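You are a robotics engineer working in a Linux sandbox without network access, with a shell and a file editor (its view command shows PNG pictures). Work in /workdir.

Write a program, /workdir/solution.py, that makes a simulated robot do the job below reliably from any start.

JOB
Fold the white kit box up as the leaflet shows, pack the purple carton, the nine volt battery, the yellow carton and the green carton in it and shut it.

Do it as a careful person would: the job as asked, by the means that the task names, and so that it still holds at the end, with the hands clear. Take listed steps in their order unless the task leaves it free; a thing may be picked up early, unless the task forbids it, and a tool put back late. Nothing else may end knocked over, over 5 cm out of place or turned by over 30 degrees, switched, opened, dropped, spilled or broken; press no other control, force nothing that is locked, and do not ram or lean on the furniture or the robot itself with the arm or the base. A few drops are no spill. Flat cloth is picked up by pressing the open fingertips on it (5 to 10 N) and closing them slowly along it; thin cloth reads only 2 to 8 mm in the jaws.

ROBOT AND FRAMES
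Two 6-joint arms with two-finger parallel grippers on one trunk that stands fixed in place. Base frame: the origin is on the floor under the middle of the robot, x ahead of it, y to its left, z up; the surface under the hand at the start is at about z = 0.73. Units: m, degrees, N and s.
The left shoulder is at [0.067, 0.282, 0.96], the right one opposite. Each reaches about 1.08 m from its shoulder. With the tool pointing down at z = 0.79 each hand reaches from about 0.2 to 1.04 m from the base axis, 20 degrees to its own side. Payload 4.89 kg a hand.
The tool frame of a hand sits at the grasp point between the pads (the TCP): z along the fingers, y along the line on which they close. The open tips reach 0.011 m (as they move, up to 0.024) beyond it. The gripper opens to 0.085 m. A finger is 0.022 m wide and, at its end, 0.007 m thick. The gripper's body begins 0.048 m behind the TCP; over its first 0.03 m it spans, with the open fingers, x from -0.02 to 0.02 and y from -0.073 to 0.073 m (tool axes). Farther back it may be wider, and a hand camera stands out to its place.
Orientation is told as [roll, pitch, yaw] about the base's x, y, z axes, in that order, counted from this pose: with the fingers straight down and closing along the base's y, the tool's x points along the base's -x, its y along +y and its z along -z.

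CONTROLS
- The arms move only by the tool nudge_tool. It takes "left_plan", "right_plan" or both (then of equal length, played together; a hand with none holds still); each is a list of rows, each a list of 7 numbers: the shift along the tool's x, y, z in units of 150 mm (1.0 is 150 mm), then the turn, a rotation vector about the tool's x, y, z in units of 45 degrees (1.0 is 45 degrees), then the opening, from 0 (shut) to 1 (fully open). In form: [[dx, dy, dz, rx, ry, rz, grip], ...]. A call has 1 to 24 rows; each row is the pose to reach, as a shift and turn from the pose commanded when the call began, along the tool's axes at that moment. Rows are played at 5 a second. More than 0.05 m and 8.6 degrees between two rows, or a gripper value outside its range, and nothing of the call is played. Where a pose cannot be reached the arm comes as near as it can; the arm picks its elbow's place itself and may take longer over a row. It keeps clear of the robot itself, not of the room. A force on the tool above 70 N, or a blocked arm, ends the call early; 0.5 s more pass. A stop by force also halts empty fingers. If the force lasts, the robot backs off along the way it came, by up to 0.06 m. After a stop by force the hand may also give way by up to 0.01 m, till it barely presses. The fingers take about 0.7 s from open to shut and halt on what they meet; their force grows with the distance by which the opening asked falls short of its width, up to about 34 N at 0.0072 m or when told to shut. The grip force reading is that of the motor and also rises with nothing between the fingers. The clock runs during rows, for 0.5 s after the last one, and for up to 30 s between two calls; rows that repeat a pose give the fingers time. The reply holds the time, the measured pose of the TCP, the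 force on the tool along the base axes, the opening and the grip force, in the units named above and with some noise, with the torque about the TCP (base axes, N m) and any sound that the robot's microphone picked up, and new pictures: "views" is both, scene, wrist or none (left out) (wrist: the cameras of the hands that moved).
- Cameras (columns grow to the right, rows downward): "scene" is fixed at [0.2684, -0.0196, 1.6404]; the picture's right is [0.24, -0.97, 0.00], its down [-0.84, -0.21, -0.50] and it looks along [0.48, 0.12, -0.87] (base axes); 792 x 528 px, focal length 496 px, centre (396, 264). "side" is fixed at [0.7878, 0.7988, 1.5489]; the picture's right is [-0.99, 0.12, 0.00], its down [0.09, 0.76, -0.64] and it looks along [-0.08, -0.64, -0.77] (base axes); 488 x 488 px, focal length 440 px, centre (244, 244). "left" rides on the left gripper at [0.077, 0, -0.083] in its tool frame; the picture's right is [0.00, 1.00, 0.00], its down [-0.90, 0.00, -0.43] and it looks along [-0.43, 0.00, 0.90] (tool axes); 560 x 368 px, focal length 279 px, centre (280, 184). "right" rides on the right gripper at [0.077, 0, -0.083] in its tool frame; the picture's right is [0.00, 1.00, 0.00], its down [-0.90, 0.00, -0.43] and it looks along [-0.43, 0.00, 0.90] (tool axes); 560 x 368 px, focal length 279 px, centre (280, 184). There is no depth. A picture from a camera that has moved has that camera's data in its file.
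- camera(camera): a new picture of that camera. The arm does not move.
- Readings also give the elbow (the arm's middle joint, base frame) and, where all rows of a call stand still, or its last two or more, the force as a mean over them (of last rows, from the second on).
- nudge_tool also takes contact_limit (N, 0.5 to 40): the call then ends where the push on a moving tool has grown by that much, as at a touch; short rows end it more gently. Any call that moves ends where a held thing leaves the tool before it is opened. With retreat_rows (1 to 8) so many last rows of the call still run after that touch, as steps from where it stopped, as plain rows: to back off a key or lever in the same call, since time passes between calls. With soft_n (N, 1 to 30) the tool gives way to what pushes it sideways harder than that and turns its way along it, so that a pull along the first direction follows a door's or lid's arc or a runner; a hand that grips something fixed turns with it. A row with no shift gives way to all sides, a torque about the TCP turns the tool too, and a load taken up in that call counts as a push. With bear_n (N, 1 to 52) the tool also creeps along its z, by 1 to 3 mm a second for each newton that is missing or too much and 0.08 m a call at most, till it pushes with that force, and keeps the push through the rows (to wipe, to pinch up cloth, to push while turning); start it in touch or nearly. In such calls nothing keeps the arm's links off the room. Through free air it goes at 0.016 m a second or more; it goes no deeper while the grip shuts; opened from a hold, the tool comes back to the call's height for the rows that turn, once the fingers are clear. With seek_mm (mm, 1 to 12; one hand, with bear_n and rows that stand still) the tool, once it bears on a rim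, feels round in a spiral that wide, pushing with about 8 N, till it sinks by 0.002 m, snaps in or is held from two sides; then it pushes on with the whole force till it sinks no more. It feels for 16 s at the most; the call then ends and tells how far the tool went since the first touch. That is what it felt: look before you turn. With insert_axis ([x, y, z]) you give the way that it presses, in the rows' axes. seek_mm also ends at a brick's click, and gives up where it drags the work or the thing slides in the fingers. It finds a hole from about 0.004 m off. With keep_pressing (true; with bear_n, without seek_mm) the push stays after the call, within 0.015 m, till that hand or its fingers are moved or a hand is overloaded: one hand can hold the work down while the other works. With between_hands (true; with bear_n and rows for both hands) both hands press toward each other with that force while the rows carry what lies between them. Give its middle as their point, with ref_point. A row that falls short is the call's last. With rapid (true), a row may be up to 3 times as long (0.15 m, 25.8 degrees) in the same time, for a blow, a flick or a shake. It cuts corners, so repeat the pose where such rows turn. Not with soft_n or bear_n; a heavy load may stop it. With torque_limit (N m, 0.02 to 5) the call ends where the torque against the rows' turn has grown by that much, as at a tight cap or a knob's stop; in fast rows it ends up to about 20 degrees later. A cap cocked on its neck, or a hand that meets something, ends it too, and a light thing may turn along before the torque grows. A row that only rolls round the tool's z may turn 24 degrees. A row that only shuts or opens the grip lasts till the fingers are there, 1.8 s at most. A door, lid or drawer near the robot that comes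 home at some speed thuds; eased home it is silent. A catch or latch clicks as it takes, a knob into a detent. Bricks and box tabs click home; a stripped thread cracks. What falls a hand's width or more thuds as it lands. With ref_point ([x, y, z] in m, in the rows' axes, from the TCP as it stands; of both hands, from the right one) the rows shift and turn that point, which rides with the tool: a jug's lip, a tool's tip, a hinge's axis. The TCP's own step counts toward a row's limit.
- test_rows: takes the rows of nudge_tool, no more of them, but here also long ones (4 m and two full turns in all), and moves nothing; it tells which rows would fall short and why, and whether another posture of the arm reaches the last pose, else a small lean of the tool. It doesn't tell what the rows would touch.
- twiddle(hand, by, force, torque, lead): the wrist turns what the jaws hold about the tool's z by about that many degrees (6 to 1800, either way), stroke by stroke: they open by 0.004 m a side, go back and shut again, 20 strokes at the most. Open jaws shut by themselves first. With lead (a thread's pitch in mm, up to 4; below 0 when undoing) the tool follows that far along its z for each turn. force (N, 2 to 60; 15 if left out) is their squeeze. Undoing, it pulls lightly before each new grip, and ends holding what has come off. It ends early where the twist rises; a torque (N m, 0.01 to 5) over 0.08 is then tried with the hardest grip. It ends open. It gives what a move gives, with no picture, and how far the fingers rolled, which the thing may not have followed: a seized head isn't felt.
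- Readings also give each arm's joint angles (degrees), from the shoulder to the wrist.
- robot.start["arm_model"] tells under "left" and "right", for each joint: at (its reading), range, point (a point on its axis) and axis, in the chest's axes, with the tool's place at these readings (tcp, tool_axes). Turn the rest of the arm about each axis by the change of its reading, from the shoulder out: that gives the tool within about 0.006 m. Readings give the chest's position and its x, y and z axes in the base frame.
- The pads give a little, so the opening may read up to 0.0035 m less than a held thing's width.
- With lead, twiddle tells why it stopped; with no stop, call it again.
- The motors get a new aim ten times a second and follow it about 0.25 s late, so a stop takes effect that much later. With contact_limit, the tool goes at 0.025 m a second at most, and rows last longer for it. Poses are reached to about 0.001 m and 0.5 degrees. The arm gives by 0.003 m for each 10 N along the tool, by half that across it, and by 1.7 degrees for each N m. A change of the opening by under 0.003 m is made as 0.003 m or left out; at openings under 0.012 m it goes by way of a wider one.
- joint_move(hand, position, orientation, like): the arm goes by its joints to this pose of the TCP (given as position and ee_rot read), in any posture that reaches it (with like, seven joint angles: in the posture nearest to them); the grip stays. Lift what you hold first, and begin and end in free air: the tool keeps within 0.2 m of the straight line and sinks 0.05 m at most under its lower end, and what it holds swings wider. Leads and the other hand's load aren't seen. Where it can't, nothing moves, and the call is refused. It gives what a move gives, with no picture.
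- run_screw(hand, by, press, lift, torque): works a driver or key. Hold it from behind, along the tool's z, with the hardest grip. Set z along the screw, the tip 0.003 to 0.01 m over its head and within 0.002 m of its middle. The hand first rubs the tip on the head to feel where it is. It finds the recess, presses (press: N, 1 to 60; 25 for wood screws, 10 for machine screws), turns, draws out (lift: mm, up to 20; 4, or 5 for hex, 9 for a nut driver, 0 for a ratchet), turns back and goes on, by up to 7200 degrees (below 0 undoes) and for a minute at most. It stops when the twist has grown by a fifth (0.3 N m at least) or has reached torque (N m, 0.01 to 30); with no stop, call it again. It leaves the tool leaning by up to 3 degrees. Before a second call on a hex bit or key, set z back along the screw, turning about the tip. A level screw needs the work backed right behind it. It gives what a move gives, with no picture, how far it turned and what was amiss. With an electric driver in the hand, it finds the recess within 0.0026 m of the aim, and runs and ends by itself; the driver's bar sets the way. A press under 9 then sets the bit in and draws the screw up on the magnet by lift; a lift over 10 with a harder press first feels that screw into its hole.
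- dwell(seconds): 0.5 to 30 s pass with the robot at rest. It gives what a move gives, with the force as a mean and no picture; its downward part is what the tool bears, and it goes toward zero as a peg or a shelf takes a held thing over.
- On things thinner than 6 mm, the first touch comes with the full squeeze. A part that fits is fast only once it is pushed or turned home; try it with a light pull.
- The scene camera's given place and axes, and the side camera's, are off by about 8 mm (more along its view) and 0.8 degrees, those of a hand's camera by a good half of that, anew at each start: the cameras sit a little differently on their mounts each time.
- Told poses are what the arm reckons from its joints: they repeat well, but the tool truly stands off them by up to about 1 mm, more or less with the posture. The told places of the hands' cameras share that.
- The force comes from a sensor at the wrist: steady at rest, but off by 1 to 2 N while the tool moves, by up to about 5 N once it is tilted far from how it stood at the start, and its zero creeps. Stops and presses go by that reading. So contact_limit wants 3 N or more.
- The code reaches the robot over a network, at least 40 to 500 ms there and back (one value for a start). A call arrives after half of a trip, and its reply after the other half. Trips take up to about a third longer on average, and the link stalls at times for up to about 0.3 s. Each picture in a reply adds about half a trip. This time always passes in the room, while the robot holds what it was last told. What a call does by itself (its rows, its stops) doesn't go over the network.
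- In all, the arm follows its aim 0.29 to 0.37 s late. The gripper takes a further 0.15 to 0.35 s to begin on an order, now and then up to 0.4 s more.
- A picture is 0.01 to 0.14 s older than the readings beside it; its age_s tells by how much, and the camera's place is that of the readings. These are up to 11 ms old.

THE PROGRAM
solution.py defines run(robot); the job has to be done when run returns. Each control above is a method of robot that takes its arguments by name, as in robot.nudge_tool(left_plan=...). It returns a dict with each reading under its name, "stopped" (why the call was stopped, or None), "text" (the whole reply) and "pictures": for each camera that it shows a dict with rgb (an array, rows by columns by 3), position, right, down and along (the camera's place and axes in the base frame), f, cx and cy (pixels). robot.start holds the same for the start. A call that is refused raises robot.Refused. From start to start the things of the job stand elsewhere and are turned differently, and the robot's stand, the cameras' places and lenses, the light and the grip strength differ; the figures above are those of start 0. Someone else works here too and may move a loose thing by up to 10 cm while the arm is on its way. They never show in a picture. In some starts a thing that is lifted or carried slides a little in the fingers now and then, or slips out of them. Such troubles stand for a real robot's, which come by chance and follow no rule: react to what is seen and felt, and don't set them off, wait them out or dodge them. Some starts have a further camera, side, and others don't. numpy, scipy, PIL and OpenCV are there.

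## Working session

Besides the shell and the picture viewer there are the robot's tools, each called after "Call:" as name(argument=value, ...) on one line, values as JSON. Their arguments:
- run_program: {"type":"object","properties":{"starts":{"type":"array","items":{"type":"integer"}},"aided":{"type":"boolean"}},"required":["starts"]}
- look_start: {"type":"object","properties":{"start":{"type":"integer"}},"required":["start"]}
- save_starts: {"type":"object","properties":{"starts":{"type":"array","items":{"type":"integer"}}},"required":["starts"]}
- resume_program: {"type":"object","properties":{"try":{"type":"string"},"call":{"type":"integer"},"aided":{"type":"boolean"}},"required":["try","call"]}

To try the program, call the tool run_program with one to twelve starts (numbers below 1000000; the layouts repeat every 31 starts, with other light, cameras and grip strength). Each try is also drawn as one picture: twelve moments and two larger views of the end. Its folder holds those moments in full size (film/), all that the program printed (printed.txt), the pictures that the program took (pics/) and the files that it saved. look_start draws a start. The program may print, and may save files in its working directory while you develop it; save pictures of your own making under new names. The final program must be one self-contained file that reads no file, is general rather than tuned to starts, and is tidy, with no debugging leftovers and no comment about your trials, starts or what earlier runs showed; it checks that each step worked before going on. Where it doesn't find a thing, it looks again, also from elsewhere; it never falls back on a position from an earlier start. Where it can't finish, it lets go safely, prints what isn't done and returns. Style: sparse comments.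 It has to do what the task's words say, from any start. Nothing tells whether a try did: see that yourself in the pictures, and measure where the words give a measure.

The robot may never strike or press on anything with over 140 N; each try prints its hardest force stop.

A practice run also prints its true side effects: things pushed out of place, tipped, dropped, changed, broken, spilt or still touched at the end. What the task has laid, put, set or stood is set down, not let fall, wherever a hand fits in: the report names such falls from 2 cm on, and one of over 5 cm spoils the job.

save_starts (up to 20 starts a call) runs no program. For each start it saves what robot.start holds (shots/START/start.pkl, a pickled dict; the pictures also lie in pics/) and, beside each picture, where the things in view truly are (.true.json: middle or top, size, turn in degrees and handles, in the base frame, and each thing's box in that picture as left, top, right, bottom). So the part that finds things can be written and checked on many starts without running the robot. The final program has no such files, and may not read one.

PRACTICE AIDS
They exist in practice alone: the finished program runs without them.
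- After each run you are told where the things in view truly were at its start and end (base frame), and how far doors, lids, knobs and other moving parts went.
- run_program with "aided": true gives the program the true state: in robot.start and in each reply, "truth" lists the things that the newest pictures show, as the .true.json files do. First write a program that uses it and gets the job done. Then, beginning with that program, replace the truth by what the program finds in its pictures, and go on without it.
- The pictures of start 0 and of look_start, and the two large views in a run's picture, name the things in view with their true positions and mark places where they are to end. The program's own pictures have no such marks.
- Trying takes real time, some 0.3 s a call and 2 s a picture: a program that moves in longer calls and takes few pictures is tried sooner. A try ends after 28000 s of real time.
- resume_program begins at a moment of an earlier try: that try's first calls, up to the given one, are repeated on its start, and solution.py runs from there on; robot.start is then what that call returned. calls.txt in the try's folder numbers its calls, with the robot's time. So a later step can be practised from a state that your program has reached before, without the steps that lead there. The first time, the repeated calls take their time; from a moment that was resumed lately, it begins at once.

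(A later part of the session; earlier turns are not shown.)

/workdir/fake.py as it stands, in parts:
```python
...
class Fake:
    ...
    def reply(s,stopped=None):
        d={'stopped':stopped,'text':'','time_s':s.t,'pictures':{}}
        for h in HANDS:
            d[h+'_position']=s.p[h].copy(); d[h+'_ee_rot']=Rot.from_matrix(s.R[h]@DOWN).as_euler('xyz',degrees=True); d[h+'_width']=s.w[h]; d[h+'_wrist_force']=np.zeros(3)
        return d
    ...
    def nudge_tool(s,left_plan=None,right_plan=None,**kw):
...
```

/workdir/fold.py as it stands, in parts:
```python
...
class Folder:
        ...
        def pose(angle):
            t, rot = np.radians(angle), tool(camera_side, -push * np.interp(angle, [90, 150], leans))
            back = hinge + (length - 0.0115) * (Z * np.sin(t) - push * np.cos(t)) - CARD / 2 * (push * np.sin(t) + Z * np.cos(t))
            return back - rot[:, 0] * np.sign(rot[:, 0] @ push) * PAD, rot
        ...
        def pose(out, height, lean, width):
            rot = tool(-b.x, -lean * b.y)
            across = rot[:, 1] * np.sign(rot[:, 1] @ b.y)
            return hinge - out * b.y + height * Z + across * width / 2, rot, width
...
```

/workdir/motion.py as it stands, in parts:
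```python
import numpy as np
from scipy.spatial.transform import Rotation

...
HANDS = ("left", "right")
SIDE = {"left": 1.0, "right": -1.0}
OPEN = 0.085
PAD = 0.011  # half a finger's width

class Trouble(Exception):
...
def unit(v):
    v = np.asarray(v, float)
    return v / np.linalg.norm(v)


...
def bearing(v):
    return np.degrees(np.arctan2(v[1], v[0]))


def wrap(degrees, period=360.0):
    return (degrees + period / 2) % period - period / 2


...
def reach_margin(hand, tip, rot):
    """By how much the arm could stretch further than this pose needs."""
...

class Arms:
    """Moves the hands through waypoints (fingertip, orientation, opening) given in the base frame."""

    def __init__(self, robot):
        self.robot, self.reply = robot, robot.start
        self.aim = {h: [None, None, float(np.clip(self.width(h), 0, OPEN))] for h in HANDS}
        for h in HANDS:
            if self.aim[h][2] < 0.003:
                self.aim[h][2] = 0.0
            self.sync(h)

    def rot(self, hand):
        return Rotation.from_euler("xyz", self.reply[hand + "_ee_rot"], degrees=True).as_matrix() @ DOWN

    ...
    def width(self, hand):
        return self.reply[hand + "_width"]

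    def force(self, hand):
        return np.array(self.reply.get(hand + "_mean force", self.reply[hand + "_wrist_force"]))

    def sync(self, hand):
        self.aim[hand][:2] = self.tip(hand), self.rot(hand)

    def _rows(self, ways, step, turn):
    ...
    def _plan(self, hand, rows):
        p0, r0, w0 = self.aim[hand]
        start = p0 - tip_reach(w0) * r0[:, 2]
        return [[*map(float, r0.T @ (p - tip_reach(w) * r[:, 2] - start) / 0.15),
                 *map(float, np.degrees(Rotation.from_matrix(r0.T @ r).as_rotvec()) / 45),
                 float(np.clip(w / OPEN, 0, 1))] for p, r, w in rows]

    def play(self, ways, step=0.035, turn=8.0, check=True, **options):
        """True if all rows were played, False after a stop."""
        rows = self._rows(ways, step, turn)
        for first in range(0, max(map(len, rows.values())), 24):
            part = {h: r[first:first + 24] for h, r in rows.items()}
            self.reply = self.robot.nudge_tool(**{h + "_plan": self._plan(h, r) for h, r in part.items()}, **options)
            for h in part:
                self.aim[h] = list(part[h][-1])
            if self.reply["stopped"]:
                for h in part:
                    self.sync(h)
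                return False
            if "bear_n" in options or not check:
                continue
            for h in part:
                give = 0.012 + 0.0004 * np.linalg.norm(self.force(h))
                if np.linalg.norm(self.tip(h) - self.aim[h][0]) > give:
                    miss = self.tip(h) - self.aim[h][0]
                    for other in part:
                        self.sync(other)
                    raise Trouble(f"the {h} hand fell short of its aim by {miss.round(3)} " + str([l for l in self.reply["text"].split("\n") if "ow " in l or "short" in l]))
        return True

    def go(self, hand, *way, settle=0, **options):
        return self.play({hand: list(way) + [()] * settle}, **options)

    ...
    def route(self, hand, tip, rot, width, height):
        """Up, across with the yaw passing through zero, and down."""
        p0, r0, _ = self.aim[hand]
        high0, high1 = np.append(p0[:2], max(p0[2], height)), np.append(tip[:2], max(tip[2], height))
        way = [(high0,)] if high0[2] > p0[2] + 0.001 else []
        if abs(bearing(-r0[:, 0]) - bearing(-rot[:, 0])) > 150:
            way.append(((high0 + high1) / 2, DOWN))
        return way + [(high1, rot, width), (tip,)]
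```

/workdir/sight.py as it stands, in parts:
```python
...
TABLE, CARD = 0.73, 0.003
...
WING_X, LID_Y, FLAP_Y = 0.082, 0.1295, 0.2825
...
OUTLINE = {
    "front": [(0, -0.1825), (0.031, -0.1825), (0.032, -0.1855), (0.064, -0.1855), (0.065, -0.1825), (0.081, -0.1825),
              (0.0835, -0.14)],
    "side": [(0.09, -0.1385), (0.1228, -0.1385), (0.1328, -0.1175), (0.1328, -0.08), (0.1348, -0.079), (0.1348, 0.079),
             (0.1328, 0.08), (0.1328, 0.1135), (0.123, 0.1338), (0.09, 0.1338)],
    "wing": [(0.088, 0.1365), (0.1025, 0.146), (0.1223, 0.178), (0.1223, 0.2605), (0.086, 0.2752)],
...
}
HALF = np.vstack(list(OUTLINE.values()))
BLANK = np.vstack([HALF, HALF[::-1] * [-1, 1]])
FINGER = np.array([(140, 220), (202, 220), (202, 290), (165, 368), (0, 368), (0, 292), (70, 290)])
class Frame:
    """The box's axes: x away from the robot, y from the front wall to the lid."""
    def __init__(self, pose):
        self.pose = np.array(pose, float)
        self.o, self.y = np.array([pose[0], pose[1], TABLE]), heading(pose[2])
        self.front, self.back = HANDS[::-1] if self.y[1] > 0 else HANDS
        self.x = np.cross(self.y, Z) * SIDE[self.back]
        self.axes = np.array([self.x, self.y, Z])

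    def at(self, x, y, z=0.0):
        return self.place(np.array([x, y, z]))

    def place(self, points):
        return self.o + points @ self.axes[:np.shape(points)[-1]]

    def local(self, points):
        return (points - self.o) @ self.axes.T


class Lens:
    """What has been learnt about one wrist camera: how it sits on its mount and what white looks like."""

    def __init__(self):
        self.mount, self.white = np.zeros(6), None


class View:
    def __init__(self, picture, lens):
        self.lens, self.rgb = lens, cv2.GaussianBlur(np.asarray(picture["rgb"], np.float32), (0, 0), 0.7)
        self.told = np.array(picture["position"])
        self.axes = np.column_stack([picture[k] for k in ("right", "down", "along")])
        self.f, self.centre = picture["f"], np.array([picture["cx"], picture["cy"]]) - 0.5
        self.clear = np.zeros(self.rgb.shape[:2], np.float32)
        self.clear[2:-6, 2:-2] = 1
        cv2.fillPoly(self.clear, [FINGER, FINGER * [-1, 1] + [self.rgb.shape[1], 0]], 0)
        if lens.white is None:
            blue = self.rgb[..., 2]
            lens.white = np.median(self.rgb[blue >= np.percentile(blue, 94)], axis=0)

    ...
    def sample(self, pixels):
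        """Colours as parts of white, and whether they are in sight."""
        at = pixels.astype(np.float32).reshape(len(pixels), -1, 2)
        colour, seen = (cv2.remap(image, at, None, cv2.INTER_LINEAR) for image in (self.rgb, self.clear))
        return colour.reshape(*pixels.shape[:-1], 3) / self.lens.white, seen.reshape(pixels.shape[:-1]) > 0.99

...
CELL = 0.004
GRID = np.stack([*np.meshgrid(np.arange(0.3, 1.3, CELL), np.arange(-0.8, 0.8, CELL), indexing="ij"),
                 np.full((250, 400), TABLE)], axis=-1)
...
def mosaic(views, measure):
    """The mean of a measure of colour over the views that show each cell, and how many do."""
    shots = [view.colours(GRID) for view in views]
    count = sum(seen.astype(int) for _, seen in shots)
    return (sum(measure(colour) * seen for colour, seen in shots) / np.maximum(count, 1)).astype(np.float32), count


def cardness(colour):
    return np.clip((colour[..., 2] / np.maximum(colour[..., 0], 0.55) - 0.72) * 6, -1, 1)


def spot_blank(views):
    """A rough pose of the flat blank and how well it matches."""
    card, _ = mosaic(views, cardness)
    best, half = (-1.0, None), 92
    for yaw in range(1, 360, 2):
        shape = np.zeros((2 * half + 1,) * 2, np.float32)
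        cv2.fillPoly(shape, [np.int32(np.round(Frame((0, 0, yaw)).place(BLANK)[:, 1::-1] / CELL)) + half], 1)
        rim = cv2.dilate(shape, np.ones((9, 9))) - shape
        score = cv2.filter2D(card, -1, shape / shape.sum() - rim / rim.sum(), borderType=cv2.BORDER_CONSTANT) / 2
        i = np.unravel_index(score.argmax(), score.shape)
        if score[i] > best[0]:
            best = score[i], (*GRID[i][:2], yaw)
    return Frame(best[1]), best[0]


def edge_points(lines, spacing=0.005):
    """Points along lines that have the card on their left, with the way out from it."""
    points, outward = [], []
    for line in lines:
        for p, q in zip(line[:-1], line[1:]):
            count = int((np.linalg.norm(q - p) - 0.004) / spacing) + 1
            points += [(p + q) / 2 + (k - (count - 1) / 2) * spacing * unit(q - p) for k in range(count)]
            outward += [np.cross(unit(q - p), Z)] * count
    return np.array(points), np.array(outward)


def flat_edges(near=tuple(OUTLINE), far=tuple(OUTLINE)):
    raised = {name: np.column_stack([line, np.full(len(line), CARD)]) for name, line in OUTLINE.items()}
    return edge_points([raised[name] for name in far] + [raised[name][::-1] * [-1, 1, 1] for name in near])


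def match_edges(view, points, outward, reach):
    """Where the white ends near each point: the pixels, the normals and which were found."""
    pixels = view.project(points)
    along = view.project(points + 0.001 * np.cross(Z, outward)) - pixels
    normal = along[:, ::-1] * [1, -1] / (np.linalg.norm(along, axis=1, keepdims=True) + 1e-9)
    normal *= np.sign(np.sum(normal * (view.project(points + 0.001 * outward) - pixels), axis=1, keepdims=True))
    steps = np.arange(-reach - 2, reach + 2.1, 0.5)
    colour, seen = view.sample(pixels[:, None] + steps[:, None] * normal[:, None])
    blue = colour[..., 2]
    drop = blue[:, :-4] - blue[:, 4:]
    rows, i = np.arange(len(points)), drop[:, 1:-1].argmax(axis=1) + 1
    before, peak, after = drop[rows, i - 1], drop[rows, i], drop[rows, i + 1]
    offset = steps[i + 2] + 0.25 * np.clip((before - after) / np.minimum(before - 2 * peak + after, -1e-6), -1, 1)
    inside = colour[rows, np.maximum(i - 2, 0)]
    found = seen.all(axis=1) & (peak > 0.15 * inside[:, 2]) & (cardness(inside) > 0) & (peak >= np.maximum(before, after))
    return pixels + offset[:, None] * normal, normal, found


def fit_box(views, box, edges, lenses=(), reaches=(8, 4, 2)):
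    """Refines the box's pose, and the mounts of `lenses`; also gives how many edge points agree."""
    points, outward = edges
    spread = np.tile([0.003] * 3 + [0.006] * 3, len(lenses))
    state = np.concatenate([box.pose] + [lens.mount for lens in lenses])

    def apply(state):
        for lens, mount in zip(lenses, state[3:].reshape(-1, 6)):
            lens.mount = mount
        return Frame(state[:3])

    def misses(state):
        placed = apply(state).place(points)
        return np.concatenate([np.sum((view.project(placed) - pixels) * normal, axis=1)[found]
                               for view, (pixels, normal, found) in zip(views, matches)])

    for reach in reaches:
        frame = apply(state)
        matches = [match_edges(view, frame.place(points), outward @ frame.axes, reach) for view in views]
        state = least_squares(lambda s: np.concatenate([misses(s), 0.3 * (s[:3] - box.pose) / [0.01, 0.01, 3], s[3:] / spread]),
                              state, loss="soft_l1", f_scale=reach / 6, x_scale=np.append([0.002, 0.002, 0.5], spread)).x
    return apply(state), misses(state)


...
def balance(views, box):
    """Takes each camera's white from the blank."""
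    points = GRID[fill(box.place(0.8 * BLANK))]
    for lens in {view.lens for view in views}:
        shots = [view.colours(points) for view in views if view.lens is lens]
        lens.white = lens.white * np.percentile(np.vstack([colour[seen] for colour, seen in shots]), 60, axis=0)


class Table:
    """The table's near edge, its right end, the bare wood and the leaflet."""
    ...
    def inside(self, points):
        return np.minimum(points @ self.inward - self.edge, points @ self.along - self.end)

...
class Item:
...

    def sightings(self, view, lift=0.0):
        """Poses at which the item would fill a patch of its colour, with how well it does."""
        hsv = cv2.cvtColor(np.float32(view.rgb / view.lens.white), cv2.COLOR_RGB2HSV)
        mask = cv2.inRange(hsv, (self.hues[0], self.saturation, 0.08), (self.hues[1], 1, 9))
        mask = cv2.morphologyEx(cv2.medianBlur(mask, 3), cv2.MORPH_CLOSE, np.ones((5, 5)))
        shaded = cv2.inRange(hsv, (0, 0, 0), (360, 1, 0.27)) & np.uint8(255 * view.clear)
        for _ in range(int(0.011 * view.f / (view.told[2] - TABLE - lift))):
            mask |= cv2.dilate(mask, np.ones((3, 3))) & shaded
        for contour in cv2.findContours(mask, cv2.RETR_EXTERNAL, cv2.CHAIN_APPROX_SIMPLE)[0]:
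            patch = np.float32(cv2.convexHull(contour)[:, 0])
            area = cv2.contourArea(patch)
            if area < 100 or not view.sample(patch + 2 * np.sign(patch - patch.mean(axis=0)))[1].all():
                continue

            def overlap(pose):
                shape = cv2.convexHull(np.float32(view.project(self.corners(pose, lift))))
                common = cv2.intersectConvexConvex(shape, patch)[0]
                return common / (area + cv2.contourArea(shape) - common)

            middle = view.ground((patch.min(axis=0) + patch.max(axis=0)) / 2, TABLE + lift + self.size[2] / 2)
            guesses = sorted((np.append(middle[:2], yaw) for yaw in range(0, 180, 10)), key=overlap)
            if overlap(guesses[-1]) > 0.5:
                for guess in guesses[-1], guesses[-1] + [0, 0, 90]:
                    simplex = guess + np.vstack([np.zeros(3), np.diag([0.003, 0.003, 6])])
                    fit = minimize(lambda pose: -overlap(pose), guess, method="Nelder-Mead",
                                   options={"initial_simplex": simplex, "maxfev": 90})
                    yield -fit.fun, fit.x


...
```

```bash
cd /workdir; cp motion.py /tmp/motion_old.py; cp sight.py /tmp/sight_old.py; python3 - <<'E'
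import re
s=open('motion.py').read()
s=s.replace("import numpy as np\nfrom scipy","import re\n\nimport numpy as np\nfrom scipy")
s=s.replace('''SIDE = {"left": 1.0, "right": -1.0}\n''','''SIDE = {"left": 1.0, "right": -1.0}\nOTHER = {"left": "right", "right": "left"}\n''')
s=s.replace('''class Arms:''','''def within_reach(hand, tip, rot):
    while reach_margin(hand, tip, rot) < 0.01:
        tip = tip + 0.005 * unit([0.06, 0.42 * SIDE[hand], tip[2]] - tip)
    return tip


class Arms:''')
a=s.index('    def play('); b=s.index('    def go(')
s=s[:a]+'''    def play(self, ways, step=0.035, turn=8.0, check=True, laden=False, **options):
        """True if all rows were played; False after a touch or, when laden, a slip."""
        rows = self._rows(ways, step, turn)
        for first in range(0, max(map(len, rows.values())), 24):
            part = {h: r[first:first + 24] for h, r in rows.items()}
            try:
                self.reply = self.robot.nudge_tool(**{h + "_plan": self._plan(h, r) for h, r in part.items()}, **options)
            except self.robot.Refused as refusal:
                raise Trouble(f"a move was refused: {refusal}")
            for h in part:
                self.aim[h] = list(part[h][-1])
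            if self.reply["stopped"]:
                self.sync(*HANDS)
                slipped, row = "left the tool" in self.reply["text"], re.search(r"in row (\\d+)", self.reply["text"])
                if slipped and row and not laden:
                    rest = {h: r[min(first + int(row[1]), len(r)) - 1:] for h, r in rows.items()}
                    return self.play(rest, step, turn, check, **options)
                if slipped or "contact_limit" in options:
                    return False
                raise Trouble(f"a move was stopped: {self.reply['stopped']}")
            for h in part if check and "bear_n" not in options else ():
                if np.linalg.norm(self.tip(h) - self.aim[h][0]) > 0.012 + 0.0004 * np.linalg.norm(self.force(h)):
                    self.sync(*part)
                    raise Trouble(f"the {h} hand fell short of its aim")
        return True

    def arrive(self, hand, *way, **options):
        """Ends at rest in free air, where the reading is the pose commanded."""
        played = self.go(hand, *way, settle=3, **options)
        self.sync(hand)
        return played

'''+s[b:]
s=s.replace('''    def sync(self, hand):
        self.aim[hand][:2] = self.tip(hand), self.rot(hand)''','''    def sync(self, *hands):
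        for hand in hands:
            self.aim[hand][:2] = self.tip(hand), self.rot(hand)''')
s=s.replace('''        high0, high1 = np.append(p0[:2], max(p0[2], height)), np.append(tip[:2], max(tip[2], height))
        way = [(high0,)] if high0[2] > p0[2] + 0.001 else []''','''        high0, high1 = (within_reach(hand, np.append(p[:2], max(p[2], height)), r) for p, r in ((p0, r0), (tip, rot)))
        way = [(high0,)] if height > p0[2] + 0.001 else []''')
s=s.replace('''        self.aim = {h: [None, None, float(np.clip(self.width(h), 0, OPEN))] for h in HANDS}
        for h in HANDS:
            if self.aim[h][2] < 0.003:
                self.aim[h][2] = 0.0
            self.sync(h)
''','''        self.aim = {h: [None, None, float(np.clip(self.width(h), 0, OPEN))] for h in HANDS}
        self.sync(*HANDS)
''')
open('motion.py','w').write(s)

s=open('sight.py').read()
s=s.replace('''    def local(self, points):
        return (points - self.o) @ self.axes.T
''','''    def local(self, points):
        return (points - self.o) @ self.axes.T

    def tool(self, camera_side=(-1, 0), lean=(0, 0)):
        return tool(camera_side @ self.axes[:2], lean @ self.axes[:2])

    def moved(self, x, y):
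        return Frame((*self.at(x, y)[:2], self.pose[2]))
''')
s=s.replace('''    def __init__(self, picture, lens):''','''    def __init__(self, picture, lens, opening=OPEN):''')
s=s.replace('''        cv2.fillPoly(self.clear, [FINGER, FINGER * [-1, 1] + [self.rgb.shape[1], 0]], 0)
''','''        finger = FINGER + np.outer(FINGER[:, 0] > 150, [int((OPEN - opening) * 1150), 0])
        cv2.fillPoly(self.clear, [finger, finger * [-1, 1] + [self.rgb.shape[1], 0]], 0)
''')
a=s.index('def spot_blank'); b=s.index('def edge_points')
s=s[:a]+s[b:]
a=s.index('def flat_edges'); b=s.index('def match_edges')
s=s[:a]+'''def box_edges(folded=()):
    """The outline of what still lies flat, and the feet of the walls that face the robot and the front."""
    lines = []
    for name, line in OUTLINE.items():
        line = np.column_stack([line, np.full(len(line), CARD)])
        for half, points in ("far", line), ("near", line[::-1] * [-1, 1, 1]):
            if name not in folded and f"{half} {name}" not in folded:
                lines.append(points)
    lines += [np.column_stack([line, [CARD / 2] * 2]) for name, line in FEET.items() if name in folded]
    if "near wing" in folded and "back" not in folded:
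        lines.append(np.array([(-WING_X - CARD / 2, y, CARD / 2) for y in (0.27, 0.14)]))
    return edge_points(lines)


def spot_box(views, edges, near=None):
    """A rough pose of the box, anywhere or not far from `near`, and how well it matches."""
    card, _ = mosaic(views, cardness)
    points, outward = edges
    floor = np.mgrid[-0.07:0.07:0.01, -0.07:0.07:0.01, 0:1].reshape(3, -1).T
    bands = [np.vstack([points + way * step * outward for step in (0.004, 0.008, 0.012)]) for way in (-1, 1)]
    allowed = near is None or np.linalg.norm(GRID - near.o, axis=-1) < 0.16
    best, half = (-1.0, None), 92
    for yaw in np.arange(1, 360, 2) if near is None else near.pose[2] + np.arange(-40, 41, 2):
        shape = np.zeros((2 * half + 1,) * 2, np.float32)
        for part, weight in (bands[0], 0.3), (floor, 0.2), (bands[1], -0.5):
            index = np.round(Frame((0, 0, yaw)).place(part)[:, :2] / CELL).astype(int) + half
            np.add.at(shape, tuple(index.T), weight / len(part))
        score = cv2.filter2D(card, -1, shape, borderType=cv2.BORDER_CONSTANT) * allowed
        i = np.unravel_index(score.argmax(), score.shape)
        if score[i] > best[0]:
            best = score[i], (*GRID[i][:2], yaw)
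    return Frame(best[1]), best[0]


'''+s[b:]
s=s.replace('''HALF = np.vstack''','''FEET = {"near side": [(-0.0879, 0.075), (-0.0879, -0.075)], "front": [(-0.08, -0.0832), (0.08, -0.0832)]}
HALF = np.vstack''')
s=s.replace('''    found = seen.all(axis=1) & (peak > 0.15 * inside[:, 2]) & (cardness(inside) > 0) & (peak >= np.maximum(before, after))
    return pixels + offset[:, None] * normal, normal, found
''','''    hidden = (points[:, 2] < TABLE + 0.9 * CARD) & (np.sum((view.told - points) * outward, axis=1) < 0.02)
    in_sight = seen.all(axis=1) & ~hidden
    found = in_sight & (peak > 0.15 * inside[:, 2]) & (cardness(inside) > 0) & (peak >= np.maximum(before, after))
    return pixels + offset[:, None] * normal, normal, found, in_sight
''')
s=s.replace('''"""Where the white ends near each point: the pixels, the normals and which were found."""''','''"""Where the white ends near each point: the pixels, the normals, which were found and which are in sight."""''')
s=s.replace('''also gives how many edge points agree."""''','''also gives the share of the edges in sight that agree."""''')
s=s.replace('''for view, (pixels, normal, found) in zip(views, matches)])''','''for view, (pixels, normal, found, _) in zip(views, matches)])''')
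s=s.replace('''    return apply(state), misses(state)
''','''    return apply(state), np.sum(np.abs(misses(state)) < 1) / max(sum(match[3].sum() for match in matches), 40)
''')
s=s.replace('reaches=(8, 4, 2)','reaches=(12, 8, 4, 2)')
s=s.replace('''    def sightings(self, view, lift=0.0):''','''    def sightings(self, view, lift=0.0, whole=True):''')
s=s.replace('''            if area < 100 or not view.sample(''','''            if area < 100 or whole and not view.sample(''')
open('sight.py','w').write(s)
E
cat > t_sight.py <<'E'
import pickle,glob,time,sys
from sight import *
np.set_printoptions(precision=2,suppress=True,linewidth=200)
def tyaw(T):
    b=T['white kit box']; c=np.array(b['centre']); Y0=b['yaw']+90; ds=[]
    for k in ('lid flap','lid','inner wall'):
        if 'white kit box '+k in T:
            d=np.array(T['white kit box '+k]['centre'])-c; ds.append((np.linalg.norm(d[:2])**2,wrap(bearing(d)-Y0,180)))
    return Y0+sum(w*x for w,x in ds)/sum(w for w,x in ds)
def load(s):
    S,T=pickle.load(open(f'/workdir/runs/040_start{s}/survey.pkl','rb')); L={h:Lens() for h in HANDS}
    return [View(p,L[p['hand']]) for p in S],L,T
STARTS=(0,3,8,11,17,20,21,25,29)
if __name__=='__main__':
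  out={}
  for s in STARTS:
    V,L,T=load(s); t=time.time()
    b0,sc=spot_box(V[:4],box_edges()); t1=time.time(); balance(V,b0)
    b,m=fit_box(V,b0,box_edges(),list(L.values()))
    c=np.array(T['white kit box']['centre']); tb=Table(V,b)
    print(s,round(float(sc),2),'err',b.local(c)[:2]*1000,round(wrap(b.pose[2]-tyaw(T)),2),round(m,2),round(t1-t,1),round(time.time()-t1,1),round(bearing(tb.inward),1),round(tb.edge,3),round(tb.end,3))
    out[s]=(b,tb,T)
  pickle.dump(out,open('/tmp/surveys.pkl','wb'))
  ims=[]
  for s,(b,tb,T) in out.items():
    im=cv2.cvtColor(np.uint8(tb.bare*200),cv2.COLOR_GRAY2BGR); im[tb.leaflet==0]=(0,0,255); ims.append(im[::-1,::-1])
  cv2.imwrite('/tmp/a.png',np.vstack([np.hstack(ims[i:i+3]) for i in (0,3,6)]))
E
python3 t_sight.py
```

```text
0 0.71 err [ 0.47 -0.2 ] 0.01 0.99 0.9 0.7 -45.0 0.29 0.211
3 0.7 err [-0.4  0.7] 0.05 1.0 0.9 0.6 0.0 0.588 -0.392
8 0.68 err [-0.25 -0.85] 0.01 0.99 0.9 0.7 0.0 0.637 -0.439
11 0.66 err [-0.68  0.76] 0.09 1.0 0.9 0.7 0.0 0.589 -0.492
17 0.72 err [-0.02  0.3 ] 0.05 1.0 0.9 0.6 0.0 0.638 -0.438
20 0.53 err [-0.01  0.04] 0.01 0.99 0.9 0.6 0.0 0.689 -0.342
21 0.64 err [-1.31 -0.24] 0.02 1.0 0.9 0.6 0.0 0.59 -0.438
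25 0.72 err [ 1.12 -0.87] -0.04 1.0 0.9 0.6 0.0 0.588 -0.49
29 0.73 err [1.03 0.21] 0.01 1.0 1.0 0.6 0.0 0.588 -0.438
```

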